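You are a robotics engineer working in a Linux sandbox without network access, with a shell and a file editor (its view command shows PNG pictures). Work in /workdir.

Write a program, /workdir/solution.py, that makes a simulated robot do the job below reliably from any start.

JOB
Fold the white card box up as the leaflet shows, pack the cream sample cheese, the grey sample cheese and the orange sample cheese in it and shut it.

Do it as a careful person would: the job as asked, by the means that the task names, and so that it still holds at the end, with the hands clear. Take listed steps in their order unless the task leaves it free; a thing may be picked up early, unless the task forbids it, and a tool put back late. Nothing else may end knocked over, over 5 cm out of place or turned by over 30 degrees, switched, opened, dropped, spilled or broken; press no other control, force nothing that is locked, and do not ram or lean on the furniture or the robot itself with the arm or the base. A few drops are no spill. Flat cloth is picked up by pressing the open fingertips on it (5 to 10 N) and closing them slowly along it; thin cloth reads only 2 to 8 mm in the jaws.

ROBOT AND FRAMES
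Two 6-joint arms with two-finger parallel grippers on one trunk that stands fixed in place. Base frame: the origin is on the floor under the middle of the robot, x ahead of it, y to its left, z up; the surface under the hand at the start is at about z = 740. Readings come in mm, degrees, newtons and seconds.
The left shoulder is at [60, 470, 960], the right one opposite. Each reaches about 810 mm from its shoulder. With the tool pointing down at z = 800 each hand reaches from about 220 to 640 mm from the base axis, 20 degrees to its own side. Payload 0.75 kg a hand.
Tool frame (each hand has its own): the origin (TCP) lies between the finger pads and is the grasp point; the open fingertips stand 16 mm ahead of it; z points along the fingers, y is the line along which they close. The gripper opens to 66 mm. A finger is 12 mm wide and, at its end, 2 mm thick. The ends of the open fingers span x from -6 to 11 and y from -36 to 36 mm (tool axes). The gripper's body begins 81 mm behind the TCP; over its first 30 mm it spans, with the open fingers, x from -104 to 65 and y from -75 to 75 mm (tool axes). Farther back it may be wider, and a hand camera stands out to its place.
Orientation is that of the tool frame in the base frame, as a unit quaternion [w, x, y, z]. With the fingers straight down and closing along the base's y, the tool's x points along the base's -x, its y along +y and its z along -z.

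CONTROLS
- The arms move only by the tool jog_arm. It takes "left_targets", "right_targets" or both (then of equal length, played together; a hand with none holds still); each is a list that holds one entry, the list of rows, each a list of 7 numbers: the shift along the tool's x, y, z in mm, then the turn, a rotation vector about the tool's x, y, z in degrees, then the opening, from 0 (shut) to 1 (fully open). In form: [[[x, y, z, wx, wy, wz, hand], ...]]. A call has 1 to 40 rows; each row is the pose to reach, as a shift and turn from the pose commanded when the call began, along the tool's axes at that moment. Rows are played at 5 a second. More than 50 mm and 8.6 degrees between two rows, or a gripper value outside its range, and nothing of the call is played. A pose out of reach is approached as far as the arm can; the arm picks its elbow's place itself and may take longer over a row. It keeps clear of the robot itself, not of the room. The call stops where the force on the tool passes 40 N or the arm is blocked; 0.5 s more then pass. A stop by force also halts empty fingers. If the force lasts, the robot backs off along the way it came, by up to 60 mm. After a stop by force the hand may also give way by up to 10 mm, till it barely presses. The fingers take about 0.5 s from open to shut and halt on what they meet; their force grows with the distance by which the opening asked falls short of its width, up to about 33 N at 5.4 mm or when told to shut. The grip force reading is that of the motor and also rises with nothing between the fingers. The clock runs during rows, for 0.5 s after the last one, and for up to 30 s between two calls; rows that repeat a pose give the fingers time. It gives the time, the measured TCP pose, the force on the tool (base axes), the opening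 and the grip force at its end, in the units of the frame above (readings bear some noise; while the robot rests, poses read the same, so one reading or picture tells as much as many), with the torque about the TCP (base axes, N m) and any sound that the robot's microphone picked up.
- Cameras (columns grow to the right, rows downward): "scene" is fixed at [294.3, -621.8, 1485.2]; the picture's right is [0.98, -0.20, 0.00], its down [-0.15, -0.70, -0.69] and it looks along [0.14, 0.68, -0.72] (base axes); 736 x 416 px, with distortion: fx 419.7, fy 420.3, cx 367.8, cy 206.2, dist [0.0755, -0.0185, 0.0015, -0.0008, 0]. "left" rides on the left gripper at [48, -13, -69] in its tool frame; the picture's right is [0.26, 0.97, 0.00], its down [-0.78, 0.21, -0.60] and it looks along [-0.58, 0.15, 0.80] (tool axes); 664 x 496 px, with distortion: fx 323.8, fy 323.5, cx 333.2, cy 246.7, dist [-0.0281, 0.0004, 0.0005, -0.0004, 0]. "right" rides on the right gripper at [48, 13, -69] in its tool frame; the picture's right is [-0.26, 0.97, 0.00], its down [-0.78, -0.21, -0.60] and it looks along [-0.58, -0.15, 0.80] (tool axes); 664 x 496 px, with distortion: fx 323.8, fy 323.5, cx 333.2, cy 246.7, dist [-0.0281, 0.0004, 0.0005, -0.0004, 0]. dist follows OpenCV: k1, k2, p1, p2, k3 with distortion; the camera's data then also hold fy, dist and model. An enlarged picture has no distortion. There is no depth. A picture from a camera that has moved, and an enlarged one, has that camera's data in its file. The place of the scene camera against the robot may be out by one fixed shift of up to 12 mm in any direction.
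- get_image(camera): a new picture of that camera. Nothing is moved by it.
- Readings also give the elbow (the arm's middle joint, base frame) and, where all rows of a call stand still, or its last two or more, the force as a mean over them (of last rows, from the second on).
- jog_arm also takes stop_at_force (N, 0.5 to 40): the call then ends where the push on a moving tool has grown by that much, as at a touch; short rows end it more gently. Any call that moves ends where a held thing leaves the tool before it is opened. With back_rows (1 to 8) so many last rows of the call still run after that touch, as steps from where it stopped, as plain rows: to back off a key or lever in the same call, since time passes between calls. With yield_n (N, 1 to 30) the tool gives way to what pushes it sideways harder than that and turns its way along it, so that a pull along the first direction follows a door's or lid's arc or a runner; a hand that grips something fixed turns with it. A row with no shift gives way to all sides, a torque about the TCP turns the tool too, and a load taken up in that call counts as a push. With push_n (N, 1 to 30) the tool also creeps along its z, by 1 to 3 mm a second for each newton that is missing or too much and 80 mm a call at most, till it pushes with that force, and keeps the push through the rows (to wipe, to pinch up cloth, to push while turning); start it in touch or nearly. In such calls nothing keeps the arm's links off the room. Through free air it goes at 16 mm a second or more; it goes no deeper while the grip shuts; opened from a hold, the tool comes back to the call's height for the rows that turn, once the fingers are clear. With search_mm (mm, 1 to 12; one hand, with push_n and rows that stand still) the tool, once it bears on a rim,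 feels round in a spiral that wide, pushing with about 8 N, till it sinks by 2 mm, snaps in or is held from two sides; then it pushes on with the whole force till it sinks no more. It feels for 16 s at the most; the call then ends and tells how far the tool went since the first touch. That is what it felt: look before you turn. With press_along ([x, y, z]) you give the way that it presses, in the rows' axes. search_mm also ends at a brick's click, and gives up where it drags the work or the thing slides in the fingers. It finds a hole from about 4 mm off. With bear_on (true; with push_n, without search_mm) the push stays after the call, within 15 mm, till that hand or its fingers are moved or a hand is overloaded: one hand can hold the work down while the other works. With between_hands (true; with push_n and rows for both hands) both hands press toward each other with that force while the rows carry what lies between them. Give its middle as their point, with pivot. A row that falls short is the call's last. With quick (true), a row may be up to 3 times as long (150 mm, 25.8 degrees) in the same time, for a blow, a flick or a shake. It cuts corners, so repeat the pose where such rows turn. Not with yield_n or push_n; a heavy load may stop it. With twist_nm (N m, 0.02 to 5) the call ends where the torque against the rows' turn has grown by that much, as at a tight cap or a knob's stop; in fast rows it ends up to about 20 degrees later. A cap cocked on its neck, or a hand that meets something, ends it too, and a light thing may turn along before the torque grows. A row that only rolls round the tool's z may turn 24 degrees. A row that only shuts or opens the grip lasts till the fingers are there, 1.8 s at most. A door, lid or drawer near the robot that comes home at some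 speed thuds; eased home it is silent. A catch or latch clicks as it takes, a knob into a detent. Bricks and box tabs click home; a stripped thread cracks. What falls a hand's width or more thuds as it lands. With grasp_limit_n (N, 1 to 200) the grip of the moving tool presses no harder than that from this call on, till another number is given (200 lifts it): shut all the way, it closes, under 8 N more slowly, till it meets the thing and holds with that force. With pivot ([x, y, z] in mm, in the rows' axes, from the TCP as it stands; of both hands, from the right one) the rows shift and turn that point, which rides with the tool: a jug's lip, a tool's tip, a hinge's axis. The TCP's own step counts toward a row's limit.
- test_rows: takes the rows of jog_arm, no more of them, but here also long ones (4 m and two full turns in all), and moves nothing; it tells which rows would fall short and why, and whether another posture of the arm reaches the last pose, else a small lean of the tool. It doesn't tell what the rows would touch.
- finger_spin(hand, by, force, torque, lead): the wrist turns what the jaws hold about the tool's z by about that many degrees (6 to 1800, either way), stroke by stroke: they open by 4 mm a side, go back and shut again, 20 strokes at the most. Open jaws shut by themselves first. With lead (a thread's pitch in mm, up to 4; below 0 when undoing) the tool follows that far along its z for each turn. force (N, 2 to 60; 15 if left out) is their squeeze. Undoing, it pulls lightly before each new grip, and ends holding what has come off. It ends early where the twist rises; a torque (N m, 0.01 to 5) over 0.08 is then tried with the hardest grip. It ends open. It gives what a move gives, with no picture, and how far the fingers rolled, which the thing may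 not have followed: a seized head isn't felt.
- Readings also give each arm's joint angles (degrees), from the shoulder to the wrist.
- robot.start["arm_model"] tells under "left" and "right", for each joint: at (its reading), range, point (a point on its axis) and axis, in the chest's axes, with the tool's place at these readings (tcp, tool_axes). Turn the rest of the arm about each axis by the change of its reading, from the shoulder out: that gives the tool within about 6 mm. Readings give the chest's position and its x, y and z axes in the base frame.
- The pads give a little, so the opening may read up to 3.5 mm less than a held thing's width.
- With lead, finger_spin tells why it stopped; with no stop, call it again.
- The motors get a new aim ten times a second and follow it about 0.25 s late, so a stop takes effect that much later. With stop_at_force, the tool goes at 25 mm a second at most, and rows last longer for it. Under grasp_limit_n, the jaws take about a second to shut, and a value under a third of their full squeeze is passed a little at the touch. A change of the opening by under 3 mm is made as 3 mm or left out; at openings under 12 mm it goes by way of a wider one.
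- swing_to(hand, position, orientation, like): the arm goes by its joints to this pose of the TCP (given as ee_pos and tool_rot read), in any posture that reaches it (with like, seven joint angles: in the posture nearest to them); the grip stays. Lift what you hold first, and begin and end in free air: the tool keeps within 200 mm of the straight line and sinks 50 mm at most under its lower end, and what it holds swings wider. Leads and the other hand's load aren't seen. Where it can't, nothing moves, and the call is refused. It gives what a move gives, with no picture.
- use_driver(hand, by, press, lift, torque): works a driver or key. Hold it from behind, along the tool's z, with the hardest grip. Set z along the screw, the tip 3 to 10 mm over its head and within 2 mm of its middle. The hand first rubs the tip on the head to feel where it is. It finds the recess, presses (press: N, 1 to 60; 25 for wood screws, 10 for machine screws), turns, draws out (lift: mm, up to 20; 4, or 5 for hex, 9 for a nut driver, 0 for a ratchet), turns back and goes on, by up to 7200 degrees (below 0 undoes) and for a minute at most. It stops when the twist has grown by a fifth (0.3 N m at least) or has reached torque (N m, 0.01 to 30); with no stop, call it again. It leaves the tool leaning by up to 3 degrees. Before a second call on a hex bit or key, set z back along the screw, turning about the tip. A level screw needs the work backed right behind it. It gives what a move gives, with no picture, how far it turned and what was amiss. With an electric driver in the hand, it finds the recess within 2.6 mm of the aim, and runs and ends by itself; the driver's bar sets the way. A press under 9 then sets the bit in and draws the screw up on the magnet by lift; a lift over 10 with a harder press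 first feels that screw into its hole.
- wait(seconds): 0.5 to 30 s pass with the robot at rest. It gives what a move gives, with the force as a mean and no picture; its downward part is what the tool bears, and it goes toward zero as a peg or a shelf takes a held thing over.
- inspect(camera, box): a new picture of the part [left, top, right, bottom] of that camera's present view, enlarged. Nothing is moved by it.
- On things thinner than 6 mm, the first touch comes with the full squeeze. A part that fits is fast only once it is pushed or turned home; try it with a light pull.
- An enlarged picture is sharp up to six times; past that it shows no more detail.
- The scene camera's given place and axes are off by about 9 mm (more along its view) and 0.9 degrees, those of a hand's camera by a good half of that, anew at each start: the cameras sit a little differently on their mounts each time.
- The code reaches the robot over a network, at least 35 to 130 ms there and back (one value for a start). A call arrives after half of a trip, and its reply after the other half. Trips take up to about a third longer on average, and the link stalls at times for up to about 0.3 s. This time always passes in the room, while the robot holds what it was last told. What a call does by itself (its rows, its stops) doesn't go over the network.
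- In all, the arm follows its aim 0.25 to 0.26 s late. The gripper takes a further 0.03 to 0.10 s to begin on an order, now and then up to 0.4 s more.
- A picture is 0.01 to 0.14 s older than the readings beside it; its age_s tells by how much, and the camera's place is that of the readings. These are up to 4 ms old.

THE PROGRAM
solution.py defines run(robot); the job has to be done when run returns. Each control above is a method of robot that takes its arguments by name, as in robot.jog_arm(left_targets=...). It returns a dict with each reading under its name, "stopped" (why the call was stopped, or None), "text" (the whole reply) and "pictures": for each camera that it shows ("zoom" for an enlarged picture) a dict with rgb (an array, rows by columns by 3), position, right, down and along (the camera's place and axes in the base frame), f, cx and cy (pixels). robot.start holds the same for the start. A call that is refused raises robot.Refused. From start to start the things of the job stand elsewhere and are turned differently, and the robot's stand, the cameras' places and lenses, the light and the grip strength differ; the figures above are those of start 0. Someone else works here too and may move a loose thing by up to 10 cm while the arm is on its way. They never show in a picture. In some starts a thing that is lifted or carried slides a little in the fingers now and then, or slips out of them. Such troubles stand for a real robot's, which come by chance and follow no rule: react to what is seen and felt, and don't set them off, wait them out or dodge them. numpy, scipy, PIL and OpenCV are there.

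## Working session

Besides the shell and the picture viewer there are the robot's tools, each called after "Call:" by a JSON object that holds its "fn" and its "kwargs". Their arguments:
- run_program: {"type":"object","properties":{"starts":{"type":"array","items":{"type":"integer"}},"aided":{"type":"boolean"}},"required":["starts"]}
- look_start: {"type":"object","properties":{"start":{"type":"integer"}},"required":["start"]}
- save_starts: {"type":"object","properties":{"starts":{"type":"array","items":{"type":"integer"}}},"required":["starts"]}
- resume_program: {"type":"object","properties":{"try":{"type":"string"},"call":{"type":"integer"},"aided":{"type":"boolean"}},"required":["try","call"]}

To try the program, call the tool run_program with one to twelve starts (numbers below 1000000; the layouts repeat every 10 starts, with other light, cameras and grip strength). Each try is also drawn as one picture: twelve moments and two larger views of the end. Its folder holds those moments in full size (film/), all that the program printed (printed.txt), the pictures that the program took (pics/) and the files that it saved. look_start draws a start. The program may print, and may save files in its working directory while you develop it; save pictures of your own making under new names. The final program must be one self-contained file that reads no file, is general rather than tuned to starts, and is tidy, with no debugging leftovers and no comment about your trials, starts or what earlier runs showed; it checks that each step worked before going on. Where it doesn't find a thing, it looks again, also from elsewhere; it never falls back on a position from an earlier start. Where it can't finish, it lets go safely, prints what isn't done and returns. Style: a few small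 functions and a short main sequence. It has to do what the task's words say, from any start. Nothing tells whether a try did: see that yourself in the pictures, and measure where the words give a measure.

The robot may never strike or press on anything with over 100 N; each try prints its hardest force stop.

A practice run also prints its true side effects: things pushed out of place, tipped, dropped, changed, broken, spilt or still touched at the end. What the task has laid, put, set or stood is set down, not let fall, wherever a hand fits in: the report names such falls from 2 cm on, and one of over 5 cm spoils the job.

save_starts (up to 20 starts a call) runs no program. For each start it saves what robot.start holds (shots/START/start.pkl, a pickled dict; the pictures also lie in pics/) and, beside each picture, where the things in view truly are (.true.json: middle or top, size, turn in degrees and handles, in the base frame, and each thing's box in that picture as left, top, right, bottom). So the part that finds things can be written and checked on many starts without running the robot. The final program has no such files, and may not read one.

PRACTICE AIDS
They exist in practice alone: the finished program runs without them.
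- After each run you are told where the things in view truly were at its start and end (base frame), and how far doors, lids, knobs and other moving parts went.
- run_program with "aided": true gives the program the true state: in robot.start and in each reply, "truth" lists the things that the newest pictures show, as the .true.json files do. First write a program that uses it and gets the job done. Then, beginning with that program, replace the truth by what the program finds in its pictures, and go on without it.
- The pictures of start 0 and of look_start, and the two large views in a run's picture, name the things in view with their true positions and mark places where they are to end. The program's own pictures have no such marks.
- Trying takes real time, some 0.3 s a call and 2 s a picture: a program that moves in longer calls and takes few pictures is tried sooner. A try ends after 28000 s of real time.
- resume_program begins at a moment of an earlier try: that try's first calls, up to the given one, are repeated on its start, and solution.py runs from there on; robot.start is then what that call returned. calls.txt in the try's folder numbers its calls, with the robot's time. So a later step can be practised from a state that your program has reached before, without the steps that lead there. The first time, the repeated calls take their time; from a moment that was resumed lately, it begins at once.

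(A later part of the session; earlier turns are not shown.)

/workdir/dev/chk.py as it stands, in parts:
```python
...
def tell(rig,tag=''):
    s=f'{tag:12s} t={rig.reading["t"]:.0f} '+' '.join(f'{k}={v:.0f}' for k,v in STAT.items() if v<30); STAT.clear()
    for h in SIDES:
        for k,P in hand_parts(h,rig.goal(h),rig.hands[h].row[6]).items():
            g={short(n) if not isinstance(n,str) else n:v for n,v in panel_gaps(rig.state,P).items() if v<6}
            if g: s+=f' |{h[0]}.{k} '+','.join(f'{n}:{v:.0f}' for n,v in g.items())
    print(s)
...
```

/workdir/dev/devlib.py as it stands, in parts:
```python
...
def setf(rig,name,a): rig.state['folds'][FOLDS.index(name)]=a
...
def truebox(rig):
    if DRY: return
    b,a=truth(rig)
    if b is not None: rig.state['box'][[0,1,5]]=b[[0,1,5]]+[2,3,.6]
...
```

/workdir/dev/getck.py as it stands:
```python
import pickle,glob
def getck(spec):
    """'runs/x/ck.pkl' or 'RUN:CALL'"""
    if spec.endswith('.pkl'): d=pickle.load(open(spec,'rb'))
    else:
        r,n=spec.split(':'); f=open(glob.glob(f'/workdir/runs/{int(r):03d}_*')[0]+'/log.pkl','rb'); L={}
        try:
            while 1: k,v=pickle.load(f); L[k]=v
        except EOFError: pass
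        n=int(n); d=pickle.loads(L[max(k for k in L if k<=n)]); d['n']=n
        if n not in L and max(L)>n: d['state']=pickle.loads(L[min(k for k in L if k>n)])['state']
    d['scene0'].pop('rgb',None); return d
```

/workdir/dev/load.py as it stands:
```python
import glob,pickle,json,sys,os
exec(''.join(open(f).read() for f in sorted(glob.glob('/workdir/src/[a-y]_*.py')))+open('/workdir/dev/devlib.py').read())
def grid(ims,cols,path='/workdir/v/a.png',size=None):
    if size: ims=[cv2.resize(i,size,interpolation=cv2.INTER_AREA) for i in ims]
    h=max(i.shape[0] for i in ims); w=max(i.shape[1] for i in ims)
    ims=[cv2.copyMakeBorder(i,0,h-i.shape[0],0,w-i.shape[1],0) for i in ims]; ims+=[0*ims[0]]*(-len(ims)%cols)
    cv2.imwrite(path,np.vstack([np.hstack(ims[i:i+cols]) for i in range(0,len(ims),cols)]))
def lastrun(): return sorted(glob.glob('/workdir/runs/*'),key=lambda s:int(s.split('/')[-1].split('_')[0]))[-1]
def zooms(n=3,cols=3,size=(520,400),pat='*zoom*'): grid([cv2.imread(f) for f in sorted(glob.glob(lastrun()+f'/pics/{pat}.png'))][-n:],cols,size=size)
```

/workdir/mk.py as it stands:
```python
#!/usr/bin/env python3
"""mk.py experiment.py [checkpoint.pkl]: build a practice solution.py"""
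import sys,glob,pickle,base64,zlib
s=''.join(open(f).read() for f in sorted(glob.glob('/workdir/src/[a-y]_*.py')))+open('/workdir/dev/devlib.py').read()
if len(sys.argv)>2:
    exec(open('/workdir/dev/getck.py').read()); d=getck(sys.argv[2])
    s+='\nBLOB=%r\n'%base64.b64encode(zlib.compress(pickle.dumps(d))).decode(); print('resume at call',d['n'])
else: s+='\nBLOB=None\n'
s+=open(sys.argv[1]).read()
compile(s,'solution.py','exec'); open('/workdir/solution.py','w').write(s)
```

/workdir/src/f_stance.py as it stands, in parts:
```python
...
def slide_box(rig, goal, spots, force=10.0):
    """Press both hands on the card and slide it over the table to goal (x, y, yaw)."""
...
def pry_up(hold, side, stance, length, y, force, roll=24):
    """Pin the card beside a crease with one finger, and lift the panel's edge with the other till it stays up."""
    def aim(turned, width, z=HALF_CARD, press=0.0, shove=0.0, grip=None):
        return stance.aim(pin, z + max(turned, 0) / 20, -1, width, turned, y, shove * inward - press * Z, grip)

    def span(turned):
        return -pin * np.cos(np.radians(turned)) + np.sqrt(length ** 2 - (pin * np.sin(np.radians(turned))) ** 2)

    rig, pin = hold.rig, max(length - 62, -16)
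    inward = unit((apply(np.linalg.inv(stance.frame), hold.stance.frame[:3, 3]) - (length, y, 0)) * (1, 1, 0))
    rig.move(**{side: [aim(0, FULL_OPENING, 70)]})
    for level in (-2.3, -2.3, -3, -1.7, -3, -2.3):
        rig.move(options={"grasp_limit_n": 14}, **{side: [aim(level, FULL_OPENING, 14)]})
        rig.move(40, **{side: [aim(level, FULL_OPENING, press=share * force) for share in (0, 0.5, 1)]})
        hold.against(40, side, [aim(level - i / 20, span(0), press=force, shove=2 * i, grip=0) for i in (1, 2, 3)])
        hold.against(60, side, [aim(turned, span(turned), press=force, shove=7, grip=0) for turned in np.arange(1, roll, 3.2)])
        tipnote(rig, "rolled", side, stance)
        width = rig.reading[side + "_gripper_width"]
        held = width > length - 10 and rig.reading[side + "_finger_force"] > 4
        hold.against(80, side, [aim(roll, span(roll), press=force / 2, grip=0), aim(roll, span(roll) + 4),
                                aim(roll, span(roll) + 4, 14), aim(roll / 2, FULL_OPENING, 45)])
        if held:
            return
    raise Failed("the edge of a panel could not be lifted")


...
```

```bash
cd /workdir; cat src/d_move.py; cat dev/devlib.py
```

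```text
# ---------------------------------------------------------------- moving the hands

FULL_OPENING = 66.0
STICTION = np.array([0.25, 0.9, 0.55, 0.25, 0.27, 0.5])  # degrees by which each joint trails its aim
SAG = np.array([0, 1.25, 0.35, 0, 0.2, 0])  # degrees by which each joint hangs below its aim
STIFFNESS = np.array([60, 290, 250, 20, 40, 12])  # N m per radian


class Aim:
    """A tool pose given by where a point of the tool goes, with an opening and a force to exert there."""

    def __init__(self, point, pointing, closing, tip=(3, 0, 16), opening=None, push=(0, 0, 0)):
        z = unit(pointing)
        y = unit(closing - z * (z @ closing))
        self.pose = np.eye(4)
        self.pose[:3, :3] = np.column_stack([np.cross(y, z), y, z])
        self.pose[:3, 3] = point - self.pose[:3, :3] @ tip
        self.tip, self.opening, self.push = tip, opening, push


def between(a, b, t):
    step = shift_and_turn(np.linalg.inv(a) @ b) * t
    return a @ motion(step[:3], step[3:])


class Hand:
    """One arm: where it was last aimed, and which way its joints' friction is loaded."""

    def __init__(self, side):
        self.side = side
        self.command = None
        self.row = np.r_[np.zeros(6), FULL_OPENING, np.zeros(6)]  # joint angles, opening, joint preload
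        self.lag = np.zeros(6)

    def restart(self, command, q):
        self.command, self.row, self.lag = command, np.r_[q, self.row[6], np.zeros(6)], np.zeros(6)


class Rig:
    """The robot, with what it has learned about itself and the box."""

    def __init__(self, robot):
        self.robot, self.reading = robot, robot.start
        self.state = first_state()
        self.hands = {side: Hand(side) for side in SIDES}

    def joints(self, side):
        return np.delete(self.reading[side + "_joint angles"], 2)

    def read_pose(self, side):
        w, x, y, z = self.reading[side + "_tool_rot"]
        return motion(self.reading[side + "_ee_pos"], Rotation.from_quat([x, y, z, w]).as_rotvec(degrees=True))

    def pose(self, side):
        """Where the tool truly is."""
        return arm_error(self.state, side, self.joints(side)) @ self.read_pose(side)

    def goal(self, side):
        """Where the tool is meant to be."""
        error = self.state[side + " arm"]
        return motion(error[6:]) @ forward(side, self.hands[side].row[:6] + error[:6])

    def solve(self, side, pose):
        """Joint readings at which the tool is truly at this pose, or None."""
        error = self.state[side + " arm"]
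        q = inverse(side, motion(-error[6:]) @ pose)
        return None if q is None else q - error[:6]

    def swing(self, side, pose):
        """Go to a pose by the joints; after this the commanded pose is known exactly."""
        x, y, z, w = Rotation.from_matrix(pose[:3, :3]).as_quat()
        hand, q = self.hands[side], inverse(side, pose)
        self.reading = self.robot.swing_to(hand=side, position=pose[:3, 3].tolist(), orientation=[w, x, y, z],
                                           like=np.insert(q, 2, 0).tolist())
        hand.restart(pose, q)

    def plan(self, side, aims, speed):
        """Rows of joint angles, opening and joint preload, in one list per aim."""
        row, pose, legs = self.hands[side].row, self.goal(side), []
        for aim in aims:
            q = self.solve(side, aim.pose)
            if q is None:
                raise Failed(f"the {side} hand cannot reach {aim.pose[:3, 3].round()}")
            torque = jacobian(side, q, aim.tip)[:3].T @ aim.push / 1000
            end = np.r_[q, row[6] if aim.opening is None else aim.opening, np.degrees(torque / STIFFNESS)]
            step = shift_and_turn(np.linalg.inv(pose) @ aim.pose)
            count = int(1 + max(np.linalg.norm(step[:3]) * 5 / speed,
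                                max(np.linalg.norm(step[3:]) / 6.5, abs(q - row[:6]).max() / 10) / max(speed / 200, 1)))
            leg = np.linspace(row, end, count + 1)
            for i in range(1, count):
                straight = self.solve(side, between(pose, aim.pose, i / count))
                leg[i, :6] = np.nan if straight is None else straight
            if not abs(np.diff(leg[:, :6], axis=0)).max() < 25:
                leg = np.linspace(row, end, 2 * count + 1)
            legs.append(leg)
            row, pose = end, aim.pose
        return legs

    def move(self, speed=200, options=None, **paths):
        """Take one or both hands through their aims, in step with each other."""
        legs = {side: self.plan(side, path, speed) for side, path in paths.items()}
        tracks = {side: [self.hands[side].row] for side in legs}
        for i in range(max(map(len, legs.values()))):
            count = max(len(leg[i]) - 1 for leg in legs.values() if i < len(leg))
            for side, track in tracks.items():
                leg = legs[side][i] if i < len(legs[side]) else np.array([track[-1]] * 2)
                at = np.arange(1, count + 1) / count * (len(leg) - 1)
                track += list(np.array([np.interp(at, range(len(leg)), column) for column in leg.T]).T)
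        self.play({side: self.commands(side, track[1:]) for side, track in tracks.items()}, **(options or {}))

    def commands(self, side, track):
        """Commanded poses that lead each joint by its friction, sag and preload, so that it follows the track."""
        hand, commands = self.hands[side], []
        for row in track:
            hand.lag = np.clip(hand.lag + (row[:6] - hand.row[:6]) * 2, -STICTION, STICTION)
            hand.row = row
            commands.append((forward(side, row[:6] + row[7:] + hand.lag - SAG), row[6] / FULL_OPENING))
        return commands

    def play(self, aims, **options):
        aims = self.in_short_rows(aims, 3 if options.get("quick") else 1)
        for first in range(0, len(next(iter(aims.values()))), 40):
            rows = {}
            for side, poses in aims.items():
                back = np.linalg.inv(self.hands[side].command)
                rows[side + "_targets"] = [[[*shift_and_turn(back @ pose).tolist(), float(np.clip(opening, 0, 1))]
                                            for pose, opening in poses[first:first + 40]]]
                self.hands[side].command = poses[first:first + 40][-1][0]
            self.reading = self.robot.jog_arm(**rows, **options)
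            if self.reading["stopped"] or "out of reach" in self.reading["text"]:
                for side in SIDES:
                    self.hands[side].restart(forward(side, self.joints(side) - SAG), self.joints(side))
                raise Failed(f"the arm was stopped: {self.reading['stopped'] or self.reading['text'][-250:]}")

    def rise(self, side, height):
        """Lift a hand straight up, and learn its commanded pose anew."""
        q = self.solve(side, motion(height * Z) @ self.pose(side))
        self.play({side: self.commands(side, np.linspace(self.hands[side].row, np.r_[q, self.hands[side].row[6], np.zeros(6)], 6))})
        self.swing(side, forward(side, q - SAG))

    def in_short_rows(self, aims, stretch):
        """Split rows that are longer than a call allows."""
        short, last = {side: [] for side in aims}, {side: self.hands[side].command for side in aims}
        for row in zip(*aims.values()):
            steps = [shift_and_turn(np.linalg.inv(last[side]) @ pose) for side, (pose, _) in zip(aims, row)]
            count = int(1 + max(max(np.linalg.norm(s[:3]) / 48, np.linalg.norm(s[3:]) / 8.3) for s in steps) / stretch)
            for side, (pose, opening) in zip(aims, row):
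                short[side] += [(between(last[side], pose, (i + 1) / count), opening) for i in range(count)]
                last[side] = pose
        return short

    def view(self, name, part=None):
        """A new picture of a camera, or an enlarged part of it."""
        if part is None:
            picture = self.robot.get_image(camera=name)["pictures"][name]
        else:
            picture = self.robot.inspect(camera=name, box=part)["pictures"]["zoom"]
        return View(name, picture, self.joints(name) if name in SIDES else None)

    def scene_view(self, middle, radius):
        """The scene camera's enlarged picture of what lies within radius mm of a point."""
        whole = View("scene", self.robot.start["pictures"]["scene"])
        ring = [middle + radius * np.array([np.cos(a), np.sin(a), 0]) for a in np.arange(0, 6.3, 0.5)]
        pixels, size = whole.project(self.state, np.array(ring)), whole.rgb.shape[1::-1]
        low, high = np.clip(pixels.min(0), 0, np.subtract(size, 20)), np.clip(pixels.max(0), 20, size)
        return self.scene_part(low, high)

    def scene_part(self, low, high):
        return self.view("scene", [int(v) for v in (*low, *high)])


import pickle, base64, zlib, time
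np.set_printoptions(precision=2, suppress=True, linewidth=200)
TN={'right side':('side',-1),'left side':('side',1),'right front ear':('front ear',-1),'left front ear':('front ear',1),'right back ear':('back ear',-1),'left back ear':('back ear',1),'right lid wing':('wing',-1),'left lid wing':('wing',1),'front wall':'front','wall top':'rim','inner wall':'inner','back wall':'back','lid':'lid','lid flap':'flap'}
def short(n): return n if isinstance(n,str) else ''.join(w[0] for w in n[0].split())+'-+'[n[1]>0]
def truth(rig):
    T=rig.reading.get('truth') or []
    ang={TN[t['name'][15:]]:t['now'] for t in T if 'now' in t}
    b=[t for t in T if t['name']=='white card box']
    return (None if not b else np.array([*b[0]['centre'],b[0]['tilt'],0,b[0]['yaw']%360-180])),ang
LAST={}
def tell(rig,tag=''):
    b,ang=truth(rig)
    s=f"[{rig.robot.n}] {tag} t={rig.reading['t']:.0f} box {None if b is None else b[[0,1,2,3,5]].astype(int)} "+' '.join(f'{short(k)}={v:.0f}' for k,v in ang.items() if abs(v-LAST.get(k,0))>1.5); LAST.update(ang)
    for h in SIDES:
        e=(rig.pose(h)[:3,3]-rig.goal(h)[:3,3])
        if rig.pose(h)[2,3]<950 and (h,e.round(0).tolist())!=LAST.get(h): s+=f" |{h[0]} e{e.round(0).astype(int)} F{np.round(rig.reading[h+'_ft_force']).astype(int)} w{rig.reading[h+'_gripper_width']:.0f}"
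        LAST[h]=(h,e.round(0).tolist())
    snd=[l for l in rig.reading['text'].split('\n') if not l.startswith(('t:','left_','right_','chest','left joints','right joints'))]
    print(s,*snd)
class Count:
    def __init__(s,r,n=0): s._r=r; s.n=n; s.start=r.start; s.Refused=r.Refused
    def __getattr__(s,k):
        f=getattr(s._r,k)
        def g(**kw): s.n+=1; return f(**kw)
        return g
def checkpoint(rig,name=''): logit(rig); print('checkpoint',name,'call',rig.robot.n)
def restore(robot,blob):
    d=pickle.loads(zlib.decompress(base64.b64decode(blob))); rig=Rig(Count(robot,d.pop('n')))
    for h,v in d.pop('hands').items():
        if 'row' not in v: v['row']=np.r_[v['q'],v['opening'],np.zeros(6)]
        rig.hands[h].__dict__.update({k:v[k] for k in('row','command','lag')})
    sc=d.pop('scene0'); sc['rgb']=np.zeros((416,736,3),np.uint8)
    rig.robot.start=dict(robot.start,pictures={'scene':sc}); rig.__dict__.update(d); return rig
def keep(view,name):
    pickle.dump((view.name,view.lens,view.q),open(f'view_{name}.pkl','wb'))
def B(rig,u,v,h): return apply(box_pose(rig.state),(u,v,h))
def Bd(rig,d): return box_pose(rig.state)[:3,:3]@np.array(d,float)
def snap(rig,r=170,mid=(0,0,20)): return rig.scene_view(B(rig,*mid),r)
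def relocate(rig,search=False):
    v=rig.scene_view(B(rig,0,-70,0),260); b,ang=truth(rig)
    for k,a in ang.items(): rig.state['folds'][FOLDS.index(k)]=a
    if search: rig.state=search_box(rig.state,v,40,12)
    rig.state,_=fit(rig.state,[v],{'box':BOX_LOOSE}); print('located',rig.state['box'],agreement(rig.state,[v]))
DRY=False
def shot(*a,**k): pass
def setf(rig,name,a): rig.state['folds'][FOLDS.index(name)]=a
def grip(rig,h,w,limit=None,rows=3):
    hd=rig.hands[h]; hd.row=hd.row.copy(); hd.row[6]=w
    if DRY: return
    rig.play({h:[(hd.command,w/66)]*rows},**({} if limit is None else {'grasp_limit_n':limit}))
def ang(rig,name): return rig.state['folds'][FOLDS.index(name)] if DRY else truth(rig)[1].get(name,np.nan)
def tipat(rig,h,tip): return apply(np.linalg.inv(box_pose(rig.state)),apply(rig.pose(h),tip)).round(1) if not DRY else 0
LOG={}
def pack(rig):
    d={k:v for k,v in rig.__dict__.items() if k not in('robot','reading','hands')}
    d['hands']={h:dict(rig.hands[h].__dict__) for h in SIDES}; d['n']=rig.robot.n
    d['reading']={k:v for k,v in rig.reading.items() if k!='pictures'}; d['scene0']={k:v for k,v in rig.robot.start['pictures']['scene'].items() if k!='rgb'}
    return pickle.dumps(d)
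def logit(rig):
    with open('log.pkl','ab') as f: pickle.dump((rig.robot.n,pack(rig)),f)
_play0=Rig.play
def _logplay(self,aims,**k):
    try: _play0(self,aims,**k)
    finally: logit(self)
Rig.play=_logplay
def run(robot):
    rig=restore(robot,BLOB) if BLOB else Rig(Count(robot))
    try: main(rig)
    except Failed as e: print('FAILED',e)
def truebox(rig):
    if DRY: return
    b,a=truth(rig)
    if b is not None: rig.state['box'][[0,1,5]]=b[[0,1,5]]+[2,3,.6]
def A(rig,p,pointing,closing,tip=(3,0,16),w=None,push=(0,0,0)): return Aim(B(rig,*p),Bd(rig,pointing),Bd(rig,closing),tip,w,Bd(rig,push))
QUIET=set()
def note(rig,tag):
    if tag not in QUIET: tell(rig,'  '+tag)
def tipnote(rig,tag,h,st):
    if tag in QUIET: return
    if DRY: return tell(rig,tag)
    w=rig.reading[h+'_gripper_width']; M=np.linalg.inv(st.frame)@rig.pose(h); c=st.aim(0,0,1,0).tip[0]; f=st.facing; b,a=truth(rig)
    print(f'  [{rig.robot.n}] {tag} w={w:.1f} F={rig.reading[h+"_finger_force"]}',apply(M,(c,-f*w/2,16))[[0,2]].round(1),apply(M,(c,f*w/2,16))[[0,2]].round(1),None if b is None else b[[0,1,5]],' '.join(f'{short(k)}={v:.0f}' for k,v in a.items() if abs(v)>1.5))
def held(rig,h,*a,**k):
    H=Hold(rig,h,*a,**k); H.stance.frame[:3,3]+=apply(rig.goal(h),H.aim().tip)-H.stance.frame[:3,3]; return H
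```

```bash
cd /workdir; cat src/a_kin.py src/b_box.py src/c_vision.py src/e_calib.py
```

```text
"""Fold a pizza-style card box from its flat blank, pack three cheeses in it and shut it."""
import cv2
import numpy as np
from scipy.spatial.transform import Rotation

X, Y, Z = np.eye(3)
SIDES = ("left", "right")


class Failed(Exception):
    """A step could not be done."""


# ---------------------------------------------------------------- poses and arm kinematics

def unit(v):
    return np.asarray(v, float) / np.linalg.norm(v)


def turn(axis, degrees, about=(0, 0, 0)):
    """4 x 4 turn about an axis through a point."""
    m = np.eye(4)
    k = np.array([[0, -axis[2], axis[1]], [axis[2], 0, -axis[0]], [-axis[1], axis[0], 0]])
    a = np.radians(degrees)
    m[:3, :3] += np.sin(a) * k + (1 - np.cos(a)) * k @ k
    m[:3, 3] = about - m[:3, :3] @ about
    return m


def motion(shift, rotvec=(0, 0, 0)):
    """4 x 4 pose from a shift (mm) and a rotation vector (degrees)."""
    m = np.eye(4)
    m[:3, :3] = Rotation.from_rotvec(np.radians(rotvec)).as_matrix()
    m[:3, 3] = shift
    return m


def shift_and_turn(m):
    return np.r_[m[:3, 3], np.degrees(Rotation.from_matrix(m[:3, :3]).as_rotvec())]


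def apply(m, points):
    return np.asarray(points, float) @ m[:3, :3].T + m[:3, 3]


SHOULDER = {"left": np.array([60., 470, 960]), "right": np.array([60., -470, 960])}
JOINT_SIGN = {"left": np.array([-1, 1, 1, -1, 1, -1]), "right": np.ones(6)}
UPPER_ARM, FOREARM, HAND = np.array([60., 0, 300]), 300.0, 199.7


def forward(side, q):
    """Tool pose at six joint angles."""
    q = q * JOINT_SIGN[side]
    return (motion(SHOULDER[side]) @ turn(Z, q[0]) @ turn(Y, q[1]) @ motion(UPPER_ARM)
            @ turn(Y, q[2] - 90) @ motion(FOREARM * X) @ turn(X, q[3]) @ turn(Y, q[4]) @ turn(X, q[5])
            @ motion(HAND * X) @ turn(Y, 90))


def inverse(side, pose):
    """Joint angles for a tool pose (elbow up, wrist bent down); None if it is out of reach."""
    w = pose[:3, 3] - HAND * pose[:3, 2] - SHOULDER[side]
    flat, span, upper = np.hypot(w[0], w[1]), np.linalg.norm(w), np.linalg.norm(UPPER_ARM)
    if span > upper + FOREARM - 3:
        return None
    rise = np.arctan2(w[2], flat) + np.arccos((upper ** 2 + span ** 2 - FOREARM ** 2) / (2 * upper * span))
    dip = np.degrees(np.arctan2(upper * np.sin(rise) - w[2], flat - upper * np.cos(rise)))
    heading = np.degrees(np.arctan2(w[1], w[0]))
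    shoulder = np.degrees(np.arctan2(UPPER_ARM[2], UPPER_ARM[0]) - rise)
    wrist = (turn(Z, heading) @ turn(Y, dip)).T[:3, :3] @ (pose @ turn(Y, -90))[:3, :3]
    q = np.r_[heading, shoulder, dip - shoulder + 90, Rotation.from_matrix(wrist).as_euler("XYX", degrees=True)]
    return q * JOINT_SIGN[side] if q[1] < 67 and q[4] < 123 and max(abs(q[3]), abs(q[5])) < 171 else None



def jacobian(side, q, tip=(0, 0, 0)):
    """Shift (mm) of a point of the tool and turn (radians) per radian of each joint, in base axes."""
    now, columns = forward(side, q), []
    for step in np.eye(6) * 0.01:
        then = forward(side, q + step)
        spin = Rotation.from_matrix(then[:3, :3] @ now[:3, :3].T).as_rotvec()
        columns.append(np.r_[apply(then, tip) - apply(now, tip), spin] / np.radians(0.01))
    return np.array(columns).T

# ---------------------------------------------------------------- the box as hinged panels
# Box frame: origin in the middle of the floor panel, y toward the double front wall, z up.

def both_halves(half):
    return half + [(-x, y) for x, y in half[::-1]]


def panel_table():
    """name: (parent, point on the crease, axis that folds it inward, outline on the flat blank)."""
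    table = {
        "floor": (None, None, None, both_halves([(76.5, 81.5), (76.5, -81.5)])),
        "front": ("floor", (0, 81.5, 0), X, both_halves([(78, 130.5), (78, 86.6), (76.5, 81.5)])),
        "rim": ("front", (0, 130.5, 0), X, both_halves([(74, 137.5), (74, 130.5)])),
        "inner": ("rim", (0, 137.5, 0), X, both_halves([(24.6, 184.6), (26.4, 187.6), (57.5, 187.6), (60, 184.6),
                                                        (70.7, 184.6), (74.3, 137.5)])),
        "back": ("floor", (0, -81.5, 0), -X, both_halves([(77, -81.5), (77, -130.5)])),
        "lid": ("back", (0, -130.5, 0), -X, both_halves([(73.2, -130.5), (73.2, -283.5)])),
        "flap": ("lid", (0, -283.5, 0), -X, both_halves([(67.7, -283.5), (56.1, -325.2)])),
    }
    for s in (1, -1):
        for name, parent, crease, axis, outline in (
            ("side", "floor", (76.5, 0), -s * Y, [(76.5, 78.4), (126, 78.4), (126, -78.4), (76.5, -78.4)]),
            ("front ear", ("side", s), (0, 78.4), X,
             [(79.7, 78.4), (79.7, 138.5), (113.4, 138.5), (124, 118.4), (124, 78.4)]),
            ("back ear", ("side", s), (0, -78.4), -X,
             [(79.7, -78.4), (124, -78.4), (124, -114.4), (113.9, -134.7), (79.7, -134.7)]),
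            ("wing", "lid", (71.7, 0), -s * Y, [(73.2, -136.9), (81, -138.4), (89.9, -144.2), (97.3, -153.3),
                                                (105.9, -166.8), (113.7, -182), (113.7, -261.4), (73.2, -277.4)]),
        ):
            table[name, s] = (parent, (s * crease[0], crease[1], 0), axis, [(s * x, y) for x, y in outline[::s]])
    return table


PANELS = panel_table()
FOLDS = list(PANELS)[1:]
HALF_CARD = 1.5
SLOTS = [[(a, 77.3), (a, 73.1), (b, 73.1), (b, 77.3)] for a, b in ((23.9, 60.8), (-60.8, -23.9))]


def box_pose(state):
    x, y, z, tip_x, tip_y, yaw = state["box"]
    return motion((x, y, z)) @ turn(Z, yaw) @ turn(X, tip_x) @ turn(Y, tip_y)


def panel_poses(folds, root=np.eye(4)):
    """Where each panel's part of the flat blank has gone, at these fold angles."""
    poses = {"floor": root}
    for name, angle in zip(FOLDS, folds):
        parent, point, axis, _ = PANELS[name]
        poses[name] = poses[parent] @ turn(axis, angle, point)
    return poses


def outline_samples(step=4):
    """Points along all panel borders: place, outward normal, panel, and the panel across a crease (or -1)."""
    names, found = list(PANELS), []
    outlines = [(i, PANELS[name][3]) for i, name in enumerate(names)] + [(0, slot) for slot in SLOTS]
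    for i, outline in outlines:
        for a, b in zip(np.array(outline), np.roll(outline, -1, 0)):
            length = np.linalg.norm(b - a)
            normal = np.array([a[1] - b[1], b[0] - a[0]]) / length
            count = int(length / step) if length > 6 else 0
            for t in (np.arange(count) + 0.5) / max(count, 1):
                p = a + t * (b - a)
                across = [j for j, name in enumerate(names) if j != i and cv2.pointPolygonTest(
                    np.float32(PANELS[name][3]), tuple(p + 0.5 * normal), False) > 0]
                found.append((*p, 0, *normal, 0, i, across[0] if across else -1))
    found = np.array(found)
    return found[:, :3], found[:, 3:6], found[:, 6].astype(int), found[:, 7].astype(int)


EDGE_POINT, EDGE_NORMAL, EDGE_PANEL, EDGE_ACROSS = outline_samples()


def on_panels(state, points, panels):
    """Base-frame places of points given on the flat blank."""
    poses = np.array(list(panel_poses(state["folds"], box_pose(state)).values()))[panels]
    return np.einsum("nij,nj->ni", poses[:, :3, :3], points) + poses[:, :3, 3]


def visible_edges(state, eye):
    """Border points that stand out as seen from eye: flat places, outward normals and panels."""
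    poses = panel_poses(state["folds"], box_pose(state))
    eyes = np.array([apply(np.linalg.inv(m), eye) for m in poses.values()])
    facing = np.sign(eyes[:, 2])
    points = EDGE_POINT + np.outer(facing[EDGE_PANEL], HALF_CARD * Z)
    crease = EDGE_ACROSS >= 0
    points[crease] += EDGE_NORMAL[crease] * HALF_CARD * 0.7
    sight = unit_rows(eyes[EDGE_PANEL] - points)
    keep = (abs(sight[:, 2]) > 0.15) & (~crease | (facing[EDGE_PANEL] < 0) & (facing[EDGE_ACROSS] > 0))
    world = on_panels(state, points, EDGE_PANEL)
    for i, (name, m) in enumerate(poses.items()):
        local = apply(np.linalg.inv(m), world)
        behind = (local[:, 2] * facing[i] < 0) & (EDGE_PANEL != i) & (EDGE_ACROSS != i)
        hit = local + (eyes[i] - local) * (local[:, 2] / (local[:, 2] - eyes[i, 2]))[:, None]
        hull = cv2.convexHull(np.float32(PANELS[name][3]))[:, 0]
        for a, b in zip(hull, np.roll(hull, -1, 0)):
            behind &= (hit[:, :2] - a) @ unit([b[1] - a[1], a[0] - b[0]]) < 2
        keep &= ~behind
    return points[keep], EDGE_NORMAL[keep], EDGE_PANEL[keep]


def unit_rows(v):
    return v / (np.linalg.norm(v, axis=-1, keepdims=True) + 1e-9)


# ---------------------------------------------------------------- cameras and model fitting
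# A state holds the box pose, the fold angles and the errors of the robot's own figures:
# per arm six joint offsets and a shoulder shift, per camera a shift, a turn and a focal error.

TABLE_Z = 740.0


def first_state():
    state = {"box": np.array([420, 0, TABLE_Z + HALF_CARD, 0, 0, 0]), "folds": np.zeros(len(FOLDS))}
    state.update({side + " arm": np.zeros(9) for side in SIDES})
    state.update({name: np.zeros(7) for name in (*SIDES, "scene")})
    return state


def arm_error(state, side, q):
    """The motion that takes the tool from where it is read to where it is."""
    error = state[side + " arm"]
    return motion(error[6:]) @ forward(side, q + error[:6]) @ np.linalg.inv(forward(side, q))


class View:
    """One picture, with its camera and the edge images that the fits use."""

    def __init__(self, name, picture, q=None):
        self.name, self.q, self.lens = name, q, picture
        self.pose = np.eye(4)
        self.pose[:3] = np.column_stack([picture[k] for k in ("right", "down", "along", "position")])
        self.rgb = picture["rgb"].astype(np.float32)
        self.white = np.log(self.rgb[..., 2] + 20)
        self.wood = np.log(self.rgb[..., 0] + 20) - self.white
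        smooth = cv2.GaussianBlur(self.rgb, (0, 0), 1)
        dark = smooth.max(2) < 0.42 * np.percentile(smooth[..., 2], 95)
        dark = cv2.morphologyEx(dark.astype(np.uint8), cv2.MORPH_OPEN, np.ones((9, 9)))
        self.clear = np.zeros(dark.shape, np.float32)
        self.clear[4:-4, 4:-4] = 1 - cv2.dilate(dark, np.ones((9, 9)))[4:-4, 4:-4]

    def camera(self, state):
        pose = self.pose @ motion(state[self.name][:3], state[self.name][3:6])
        return pose if self.q is None else arm_error(state, self.name, self.q) @ pose

    def project(self, state, points):
        p = apply(np.linalg.inv(self.camera(state)), points)
        x, y = (np.clip(p[..., i] / np.maximum(p[..., 2], 1), -2, 2) for i in (0, 1))
        k1, k2, p1, p2, k3 = self.lens.get("dist", np.zeros(5))
        r = np.minimum(x * x + y * y, 3)
        s = 1 + r * (k1 + r * (k2 + r * k3)) + state[self.name][6] / 100
        x, y = x * s + 2 * p1 * x * y + p2 * (r + 2 * x * x), y * s + p1 * (r + 2 * y * y) + 2 * p2 * x * y
        return np.stack([self.lens["cx"] + self.lens["f"] * x,
                         self.lens["cy"] + self.lens.get("fy", self.lens["f"]) * y], -1)

    def edges(self, state):
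        """The model's visible border points, with their pixels and their outward normals in the picture."""
        points, normals, panels = visible_edges(state, self.camera(state)[:3, 3])
        at, out, along = (self.project(state, on_panels(state, p, panels))
                          for p in (points, points + normals, points + np.cross(Z, normals)))
        across = unit_rows((along - at) @ [[0, 1], [-1, 0]])
        return points, panels, at, across * np.sign(((out - at) * across).sum(1))[:, None]

    def drop(self, image, blur, pixels, normals):
        """How steeply an image falls along the normals at these pixels."""
        smooth = cv2.GaussianBlur(image, (0, 0), blur)
        slope = np.dstack([cv2.Sobel(smooth, -1, *d) * self.clear * blur / 8 for d in ((1, 0), (0, 1))])
        return -(sample(slope, pixels) * normals).sum(-1)

    def match(self, state, reach):
        """For each border point the card edge within reach pixels: points, panels, pixels, normals, found."""
        points, panels, at, normals = self.edges(state)
        steps = np.arange(-reach, reach + 0.01, 0.25)
        pixels = at[:, None] + steps[:, None] * normals[:, None]
        drop = self.drop(self.white, max(0.8, reach / 8), pixels, normals[:, None])
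        best = (np.minimum(drop, 0.1 + 0.1 * drop) * (1 - 0.5 * (steps / reach) ** 2)).argmax(1)
        index = np.arange(len(at))
        found = (drop[index, best] > 0.03) & (best > 0) & (best < len(steps) - 1)
        seen = sample(self.clear, at[:, None])[:, 0] > 0.9
        return [a[seen] for a in (points, panels, pixels[index, best] - 0.3 * normals, normals, found)]


def sample(image, pixels):
    return cv2.remap(image, np.float32(pixels), None, cv2.INTER_LINEAR)


def fit(state, views, spread, prior=None, reaches=(14, 9, 6, 4, 2.5, 2.5)):
    """Fit the entries of the state that have a spread to the card's edges; also gives their covariance."""
    prior = prior or state
    free = [(key, i, s) for key, sd in spread.items() for i, s in enumerate(sd) if s > 0]

    def moved(change):
        new = {key: value.copy() for key, value in state.items()}
        for (key, i, _), d in zip(free, change):
            new[key][i] += d
        return new

    stiffness = np.diag([s ** -2.0 for _, _, s in free])
    for reach in reaches:
        blocks = []
        for view in views:
            *matches, found = view.match(state, reach)
            points, panels, pixels, normals = (a[found] for a in matches)
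            world = on_panels(state, points, panels)

            def misfit(s, key=None):
                at = view.project(s, on_panels(s, points, panels) if key in ("box", "folds") else world)
                return ((at - pixels) * normals).sum(1)

            now = misfit(state)
            blocks.append(np.column_stack([now] + [
                (misfit(moved(d), key) - now) / 0.01 if key.split()[0] in ("box", "folds", view.name) else 0 * now
                for d, (key, _, _) in zip(np.eye(len(free)) * 0.01, free)]))
        misfits, slopes = np.vstack(blocks)[:, 0], np.vstack(blocks)[:, 1:]
        pull = stiffness @ [prior[key][i] - state[key][i] for key, i, _ in free]
        change = np.zeros(len(free))
        for _ in range(6):
            weight = 0.25 / (1 + ((misfits + slopes @ change) / (reach / 4)) ** 2)
            information = slopes.T @ (slopes * weight[:, None]) + stiffness
            change = np.linalg.solve(information, pull - slopes.T @ (weight * misfits))
        state = moved(change)
    return state, np.linalg.inv(information)


def agreement(state, views, panels=None):
    """Share of the model's border points in clear view that lie on an edge, and how many those are."""
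    hits = []
    for view in views:
        _, on, _, _, found = view.match(state, 2.5)
        hits += [f for f, i in zip(found, on) if panels is None or list(PANELS)[i] in panels]
    return (np.mean(hits) if hits else 0.0), int(np.sum(hits))


def outline_score(view, pixels, normals, blur):
    """How well each set of pixels follows a card edge against the wooden table."""
    white = view.drop(view.white, blur, pixels, normals)
    wood = view.drop(-view.wood, blur, pixels, normals)
    return np.clip(np.minimum(white, wood), 0, 0.06).sum(1)


def search_box(state, view, reach, swing):
    """Try places within reach mm and turns within swing degrees; gives the state that suits the picture best."""
    steps = np.arange(-reach, reach + 1, 6.0)
    shifts = np.array([(x, y, 0) for x in steps for y in steps])
    best = (-1, None)
    for yaw in np.arange(-swing, swing + 1, 3):
        trial = dict(state, box=state["box"] + [0, 0, 0, 0, 0, yaw])
        points, panels, _, normals = (a[::5] for a in view.edges(trial))
        pixels = view.project(trial, on_panels(trial, points, panels) + shifts[:, None])
        score = outline_score(view, pixels, normals, max(1.5, view.lens["f"] / 330))
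        if score.max() > best[0]:
            best = (score.max(), dict(trial, box=trial["box"] + np.r_[shifts[score.argmax()], 0, 0, 0]))
    return best[1]


def search_wrist(state, view):
    """Coarse turn of a wrist that brings the model onto the blank in its camera's picture."""
    steps = np.arange(-48, 49, 3.0)
    shifts = np.array([(x, y) for x in steps for y in steps])
    best = (-1, None)
    for roll in range(-6, 7, 2):
        trial = dict(state, **{view.name: state[view.name] + [0, 0, 0, 0, 0, roll, 0]})
        _, _, at, normals = view.edges(trial)
        score = outline_score(view, at[::2] + shifts[:, None], normals[::2], 3)
        if score.max() > best[0]:
            x, y = np.degrees(shifts[score.argmax()] / view.lens["f"]) * 0.85
            best = (score.max(), dict(state, **{view.name: trial[view.name] + [0, 0, 0, y, -x, 0, 0]}))
    return best[1]


# ---------------------------------------------------------------- finding the box, calibrating on it

OUTWARD = {"left": 1, "right": -1}
BOX_LOOSE = [30, 30, 0, 0, 0, 10]
ARM_SPREAD = [1.5, 1.5, 1.5, 2.5, 2, 2.5, 1.5, 1.5, 1.5]
CAMERA_SPREAD = [6, 6, 6, 0.6, 0.6, 0.6, 0.4]


def leaning(side, point, lean=0.0, sway=0.0, roll=0.0):
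    """Fingertips at point, leaning away from the shoulder, swayed sideways and rolled about the fingers."""
    away = np.subtract(point, SHOULDER[side])
    m = turn(Z, np.degrees(np.arctan2(away[1], away[0]))) @ turn(Y, -lean) @ turn(X, sway) @ turn(Z, -roll)
    return Aim(np.asarray(point, float), -m[:3, 2], m[:3, 1])


def rest_pose(side):
    return leaning(side, (300, OUTWARD[side] * 480, 990))


def survey_poses(rig, side):
    """Varied postures from which the wrist camera sees the blank."""
    s, poses = OUTWARD[side], []
    for x, y, height, lean, sway, roll in ((-60, 60, 170, 15, 0, 0), (-40, 60, 100, 10, 20, 60),
                                           (-80, 40, 130, 35, -20, 70), (-20, 80, 90, 5, -20, 0),
                                           (-60, 40, 110, 35, 15, -40), (0, 90, 150, 10, -10, -70),
                                           (-90, 60, 90, 0, 20, -50)):
        point = np.array([rig.state["box"][0] + x, rig.state["box"][1] - 50 + s * (y + 30), TABLE_Z + height])
        for _ in range(30):
            pose = leaning(side, point, lean, s * sway, -s * roll)
            if inverse(side, motion(15 * unit(point - SHOULDER[side])) @ pose.pose) is not None:
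                poses.append(pose)
                break
            point = point + 10 * unit((SHOULDER[side] - point) * [1, 1, 0])
    return poses


def calibrate(rig):
    for side in SIDES:
        rig.swing(side, rest_pose(side).pose)
    scene = rig.view("scene")
    state = search_box(rig.state, scene, 180, 36)
    state, _ = fit(state, [scene], {"box": BOX_LOOSE, "scene": CAMERA_SPREAD}, reaches=(6, 4, 2.5, 2.5))
    rig.state, prior = state, dict(first_state(), box=state["box"])
    views = [rig.scene_view(apply(box_pose(state), (0, -70, 0)), 260)]
    spread = {"box": BOX_LOOSE, "scene": CAMERA_SPREAD}
    for side in SIDES:
        spread.update({side: CAMERA_SPREAD, side + " arm": ARM_SPREAD})
        for i, pose in enumerate(survey_poses(rig, side)):
            rig.move(**{side: [pose]})
            view = rig.view(side)
            if i == 0:
                alone = search_wrist(rig.state, view)
                alone, _ = fit(alone, [view], {side: [30, 30, 30, 5, 5, 5]})
                rig.state = adopt(rig.state, alone, view)
            views.append(view)
            rig.state, _ = fit(rig.state, views, spread, prior, reaches=(14, 7, 4, 2.5))
            print(side, agreement(rig.state, [view]), rig.joints(side) - rig.hands[side].row[:6])
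        rig.move(**{side: [rest_pose(side)]})
    return views


def adopt(state, alone, view):
    return dict(state, **{view.name: alone[view.name]})
```

```bash
cd /workdir; ./mk.py dev/e27.py 49:153; cat dev/ck; cat dev/chk.py; ls dev runs | head -120
```

```text
resume at call 153
#!/bin/bash
python3 /workdir/dev/chk.py "$@" | sed 's/|[lr].f. [a-z+,:0-9-]*//g' | grep "=.*=\|FAIL\||"
#!/usr/bin/env python3
"""chk.py experiment.py [ck.pkl]: dry run with clearance checks; shot(rig) draws."""
exec(open('/workdir/dev/load.py').read()); exec(open('/workdir/dev/body.py').read())
from scipy.spatial import ConvexHull
SHOTS=[]
def hulls(side,pose,opening):
    out=[]
    for lo,hi in (((-20,-75,-100),(20,75,-68)),((-38,-22,-130),(20,22,-80)),((-62,-10,-125),(-38,10,-105)),((20,-22,-92),(60,22,-68)),((-30,-28,-225),(25,28,-130))):
        out.append(apply(pose,_box(lo,hi,999)))
    out.append(apply(pose@motion((-88,0,-110),(0,27,0)),_box((-23,-25,-14),(23,25,14),999)))
    for f in fingers(opening):
        out.append(apply(pose,f[f[:,2]>-35])); out.append(apply(pose,f[f[:,2]<-31]))
    q=inverse(side,pose)
    if q is not None:
        a=arm_pts(side,q); out+=[a[:len(_FA)],a[len(_FA):]]
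    return out
def draw(state,hands,tag='',views=((-90,0),(180,0),(180,89.9)),scale=1.15,size=(430,380),mid=None):
    tris=[]
    for side,(pose,op) in hands.items():
        for P in hulls(side,pose,op):
            for s in ConvexHull(P,qhull_options='QJ').simplices: tris.append((P[s],(200,120,60) if side=='left' else (60,90,210)))
    for name,m in panel_poses(state['folds'],box_pose(state)).items():
        o=np.array(PANELS[name][3],float); o=apply(m,np.c_[o,np.zeros(len(o))]); c=o.mean(0)
        col=(235,235,235) if name in('floor','lid') else (150,230,230) if 'ear' in str(name) else (170,225,170) if isinstance(name,tuple) else (220,190,230)
        for a,b in zip(o,np.roll(o,-1,0)): tris.append((np.array([a,b,c]),col))
    ims=[]; mid=apply(box_pose(state),(0,0,70) if mid is None else mid)
    for az,el in views:
        az,el=np.radians([az,el]); e=np.array([np.cos(az)*np.cos(el),np.sin(az)*np.cos(el),np.sin(el)]); r=unit(np.cross(Z,e)); u=np.cross(e,r)
        W,H=size; im=np.full((H,W,3),255,np.uint8); zb=np.full((H,W),-1e9)
        pr=lambda P: np.c_[W/2+(P-mid)@r*scale,H/2-(P-mid)@u*scale,(P-mid)@e]
        for T,col in tris:
            p=pr(T); n=np.cross(T[1]-T[0],T[2]-T[0]); 
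            if np.linalg.norm(n)<1e-3: continue
            n=unit(n); sh=.55+.45*abs(n@unit(e+.5*u+.3*r))
            lo=np.clip(np.floor(p[:,:2].min(0))-1,0,(W,H)).astype(int); hi=np.clip(np.ceil(p[:,:2].max(0))+2,0,(W,H)).astype(int)
            if (hi<=lo).any(): continue
            m=np.zeros((hi[1]-lo[1],hi[0]-lo[0]),np.uint8); cv2.fillConvexPoly(m,np.round((p[:,:2]-lo)*16).astype(np.int32),1,8,4)
            yy,xx=np.nonzero(m); yy+=lo[1]; xx+=lo[0]
            if abs(n@e)>.03: co=np.linalg.solve(np.c_[p[:,:2],np.ones(3)],p[:,2]); z=np.clip(co[0]*xx+co[1]*yy+co[2],p[:,2].min(),p[:,2].max())
            else: z=np.full(len(xx),p[:,2].max()); sh=.3
            k=z>zb[yy,xx]; zb[yy[k],xx[k]]=z[k]; im[yy[k],xx[k]]=np.array(col)*sh
        if el<.01: y=int(pr(np.array([[0,0,740.]]))[0,1]); cv2.line(im,(0,y+1),(W,y+1),(60,140,190),1)
        cv2.putText(im,f'{tag} az{np.degrees(az):.0f}',(3,12),0,.4,(0,0,0)); ims.append(im)
    return ims
def panel_gaps(state,P):
    """least distance from points to each panel's faces"""
    out={}
    for name,m in panel_poses(state['folds'],box_pose(state)).items():
        L=apply(np.linalg.inv(m),P); hull=cv2.convexHull(np.float32(PANELS[name][3]))[:,0]
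        d=np.max([(L[:,:2]-a)@unit([b[1]-a[1],a[0]-b[0]]) for a,b in zip(hull,np.roll(hull,-1,0))],0)
        out[name]=(np.hypot(np.maximum(d,0),np.maximum(abs(L[:,2])-0,0))-1.5).min()
    return out
class Fake:
    Refused=Exception
    def __init__(s): s.start={'t':0}
    def wait(s,**k): return RIG.reading
def shot(rig,tag='',**k): SHOTS.extend(draw(rig.state,{h:(rig.goal(h),rig.hands[h].row[6]) for h in SIDES},tag,**k))
TR={}; STAT={}
def _aims(self,side,track):
    TR[side]=track; h=self.hands[side]; h.row=track[-1]; self.reading[side+'_gripper_width']=60; self.reading[side+'_finger_force']=9; return track
def _play(self,aims,**kw):
    global RIG; RIG=self
    n=len(next(iter(aims.values()))); self.reading['t']+=n/5+.6; self.robot.n+=1+(n-1)//40
    for i in range(n):
        parts={}
        for h in SIDES:
            row=TR[h][i] if h in aims else self.hands[h].row; e=self.state[h+' arm']
            parts[h]=hand_parts(h,motion(e[6:])@forward(h,row[:6]+e[:6]),row[6])
            if h in aims:
                for k,v in (('stand',stand_gap(parts[h])),('table',min(parts[h][k][:,2].min() for k in('body','arm'))-740),('q4',abs(row[4])),('q5',175-abs(row[5])),('q3',175-abs(row[3])),('q1',90-row[1])):
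                    STAT[h[0]+k]=min(STAT.get(h[0]+k,1e9),v)
        STAT['hh']=min(STAT.get('hh',1e9),gap(*parts.values()))
def tell(rig,tag=''):
    s=f'{tag:12s} t={rig.reading["t"]:.0f} '+' '.join(f'{k}={v:.0f}' for k,v in STAT.items() if v<30); STAT.clear()
    for h in SIDES:
        for k,P in hand_parts(h,rig.goal(h),rig.hands[h].row[6]).items():
            g={short(n) if not isinstance(n,str) else n:v for n,v in panel_gaps(rig.state,P).items() if v<6}
            if g: s+=f' |{h[0]}.{k} '+','.join(f'{n}:{v:.0f}' for n,v in g.items())
    print(s)
Rig.commands=_aims; Rig.play=_play
def snap(*a,**k): pass
def checkpoint(*a): pass
def relocate(*a,**k): pass
DRY=True
if __name__=='__main__':
    BLOB=None
    if len(sys.argv)>2:
        exec(open('/workdir/dev/getck.py').read()); d=getck(sys.argv[2]); BLOB=base64.b64encode(zlib.compress(pickle.dumps(d)))
    exec(open(sys.argv[1]).read())
    try: run(Fake())
    except Failed as e: print('FAILED',e)
    if SHOTS: grid(SHOTS,3)
dev:
body.py
chk.py
ck
devlib.py
e1.py
e10.py
e11.py
e12.py
e13.py
e14.py
e15.py
e16.py
e17.py
e18.py
e19.py
e2.py
e20.py
e21.py
e22.py
e23.py
e24.py
e25.py
e26.py
e27.py
e3.py
e4.py
e5.py
e6.py
e7.py
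e8.py
e9.py
getck.py
kin.py
lib0.py
load.py
logs.py
outline_fit.py
t1.py
t10.py
t11.py
t12.py
t13.py
t2.py
t3.py
t4.py
t5.py
t6.py
t7.py
t8.py
t9.py
vis0.py

runs:
002_start0
003_start0
004_start0
005_start0
006_start0
007_start0
008_start0
009_start0
010_start0
011_start0
012_start0
013_start0
014_start0
015_start0
016_start0
017_start0
018_start0
019_start0
020_start0
021_start0
022_start0
023_start0
024_start0
025_start0
026_start0
027_start0
028_start0
029_start0
030_start0
031_start0
032_start0
033_start0
034_start0
035_start0
036_start0
037_start0
038_start0
039_start0
040_start0
041_start0
042_start0
043_start0
044_start0
045_start0
046_start0
047_start0
048_start0
049_start0
```

Call:
{"fn": "resume_program", "kwargs": {"try": "049_start0", "call": 153, "aided": true}}

```text
start 0: the program ran to its end; ended at 449 s after 38 calls; force stops 0; side effects: sample pack lid is still touched; picture: runs/050_start0/film.png
truly, at the start (base frame, mm): white card box middle [449.0, 17.0, 741.0], turned 172.0 degrees; cream sample cheese middle [337.0, 265.0, 759.0], turned 144.0 degrees; white card box inside top [448.0, 15.0, 743.0], turned 172.0 degrees; grey sample cheese middle [674.0, 209.0, 758.0], turned 148.0 degrees; orange sample cheese middle [491.0, 255.0, 757.0], turned -140.0 degrees; white card box right back ear middle [334.0, -74.0, 741.0], turned to 0.0 degrees (shut 90.0, open 0.0); white card box back wall middle [434.0, -89.0, 741.0], turned to -0.0 degrees (shut 90.0, open 0.0); white card box right side middle [348.0, 31.0, 741.0], turned to -0.0 degrees (shut 90.0, open 0.0); white card box right lid wing middle [330.0, -179.0, 741.0], turned to 0.0 degrees (shut 90.0, open 0.0); white card box lid middle [420.0,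 -189.0, 741.0], turned to 0.0 degrees (shut 90.0, open 0.0); white card box left back ear middle [534.0, -102.0, 741.0], turned to 0.0 degrees (shut 90.0, open 0.0); white card box inner wall middle [471.0, 177.0, 741.0], turned to 0.0 degrees (shut 90.0, open 0.0); white card box right front ear middle [363.0, 137.0, 741.0], turned to -0.0 degrees (shut 90.0, open 0.0); white card box left lid wing middle [510.0, -204.0, 741.0], turned to 0.0 degrees (shut 90.0, open 0.0); white card box wall top middle [467.0, 149.0, 741.0], turned to -0.0 degrees (shut 90.0, open 0.0); white card box left side middle [549.0, 3.0, 741.0], turned to -0.0 degrees (shut 90.0, open 0.0)
truly, at the end (base frame, mm): white card box middle [410.0, 39.0, 742.0], turned -180.0 degrees; white card box inside top [410.0, 38.0, 743.0], turned -180.0 degrees; grey sample cheese middle [674.0, 209.0, 758.0], turned 148.0 degrees; orange sample cheese middle [491.0, 255.0, 757.0], turned -140.0 degrees; white card box back wall middle [411.0, -67.0, 741.0], turned to -0.1 degrees (shut 90.0, open 0.0); white card box lid middle [412.0, -168.0, 741.0], turned to 0.1 degrees (shut 90.0, open 0.0); white card box left lid wing middle [501.0, -170.0, 750.0], turned to 25.7 degrees (shut 90.0, open 0.0); white card box right back ear middle [362.0, -39.0, 766.0], turned to 90.1 degrees (shut 90.0, open 0.0); white card box left back ear middle [460.0, -38.0, 766.0], turned to 90.0 degrees (shut 90.0, open 0.0); white card box right lid wing middle [321.0, -172.0, 742.0], turned to 1.2 degrees (shut 90.0, open 0.0); white card box lid flap middle [413.0, -264.0, 742.0], turned to 0.8 degrees (shut 90.0, open 0.0); white card box right side middle [333.0, 39.0, 766.0], turned to 90.0 degrees (shut 90.0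, open 0.0); white card box left side middle [487.0, 40.0, 766.0], turned to 89.3 degrees (shut 90.0, open 0.0); leaflet middle [735.0, -148.0, 873.0], turned -88.0 degrees; white card box inner wall middle [409.0, 114.0, 766.0], turned to 87.8 degrees (shut 90.0, open 0.0); white card box wall top middle [409.0, 118.0, 790.0], turned to 91.4 degrees (shut 90.0, open 0.0)
truly, parts that move: white card box right back ear turns from 90 (shut) to 0 (open) degrees: 0 at the start, 0 to 90.5 on the way, 90.1 at the end; white card box back wall turns from 90 (shut) to 0 (open) degrees: -0 at the start, -1.1 to 0.8 on the way, -0.1 at the end; white card box right side turns from 90 (shut) to 0 (open) degrees: -0 at the start, -0 to 90 on the way, 90 at the end; white card box right lid wing turns from 90 (shut) to 0 (open) degrees: 0 at the start, 0 to 1.2 on the way, 1.2 at the end; white card box lid turns from 90 (shut) to 0 (open) degrees: 0 at the start, -0.1 to 0.9 on the way, 0.1 at the end; white card box left back ear turns from 90 (shut) to 0 (open) degrees: 0 at the start, 0 to 90.4 on the way, 90 at the end; white card box inner wall turns from 90 (shut) to 0 (open) degrees: 0 at the start, 0 to 105.7 on the way, 87.8 at the end; white card box right front ear turns from 90 (shut) to 0 (open) degrees: -0 at the start, -0 to 106.2 on the way, 89.6 at the end
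[157] slid t=383 box [403  39 742   0   4] rim=91 inner=88 front=89 fe+=90 fe-=90 s+=89 s-=90 be-=90 be+=90 |l e[0 1 0] F[ 0  0 -5] w7 |r e[-1  1  2] F[-1 -1 -6] w8
[160] held t=395 box [403  39 742   0   4]  |l e[1 0 0] F[ 3 -7 14] w5 |r e[-1 -1  3] F[ 8  5 -3] w8
  [165] rolled w=3.4 F=0.0 [-14.3   3.2] [-11.1   4.4] [406.  40.   2.] w+=8 be-=90 be+=90 s-=90 s+=89 inner=88 rim=91
  [170] rolled w=31.9 F=9.9 [-4.5  6.9] [24.9 19.1] [410.  38.   0.] w+=37 be-=90 be+=90 s-=90 s+=89 inner=88 rim=91
  [175] rolled w=29.3 F=9.4 [-5.2  8.9] [21.8 20. ] [410.  38.   0.] w+=44 be-=90 be+=90 s-=90 s+=89 inner=88 rim=91
  [180] rolled w=28.9 F=8.9 [-5.8  8.2] [20.9 19.2] [410.  38.   0.] w+=50 be-=90 be+=90 s-=90 s+=89 inner=88 rim=91
  [185] rolled w=27.8 F=7.9 [-5.7  8.9] [19.9 19.6] [410.  39.   0.] w+=52 be-=90 be+=90 s-=90 s+=89 inner=88 rim=91
  [190] rolled w=26.6 F=9.4 [-5.1  8.8] [19.5 18.9] [410.  39.   1.] w+=56 be-=90 be+=90 s-=90 s+=89 inner=88 rim=91
FAILED the edge of a panel could not be lifted
```

```bash
cd /workdir; sed -i 's/held = width > length - 10 and/held = width > length * 0.6 and/' src/f_stance.py; python3 - <<'E'
s=open('dev/e27.py').read()
s=s.replace("""    truebox(rig)
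    for n in ('front','rim','inner'): setf(rig,n,90)
    slide_box(rig,(400,55,3),{'left':(0,25),'right':(0,-170)}); tell(rig,'slid'); truebox(rig)
""","""    truebox(rig)
""")
open('dev/e28.py','w').write(s)
E
./mk.py dev/e28.py 50:157; sed -n 150,170p runs/050_start0/calls.txt | cut -c1-150
```

```text
resume at call 157
150 365.9 s jog_arm
151 368.1 s jog_arm
152 371.5 s jog_arm
153 371.6 s inspect
154 375.6 s jog_arm
155 377.1 s jog_arm
156 380.3 s jog_arm
157 383.1 s jog_arm
158 387.9 s jog_arm
159 393.6 s jog_arm
160 395.1 s jog_arm
161 396.5 s jog_arm
162 397.5 s jog_arm
163 398.9 s jog_arm
164 400.2 s jog_arm
165 403.8 s jog_arm
166 405.7 s jog_arm
167 406.9 s jog_arm
168 408.3 s jog_arm
169 409.8 s jog_arm
170 412.9 s jog_arm
```

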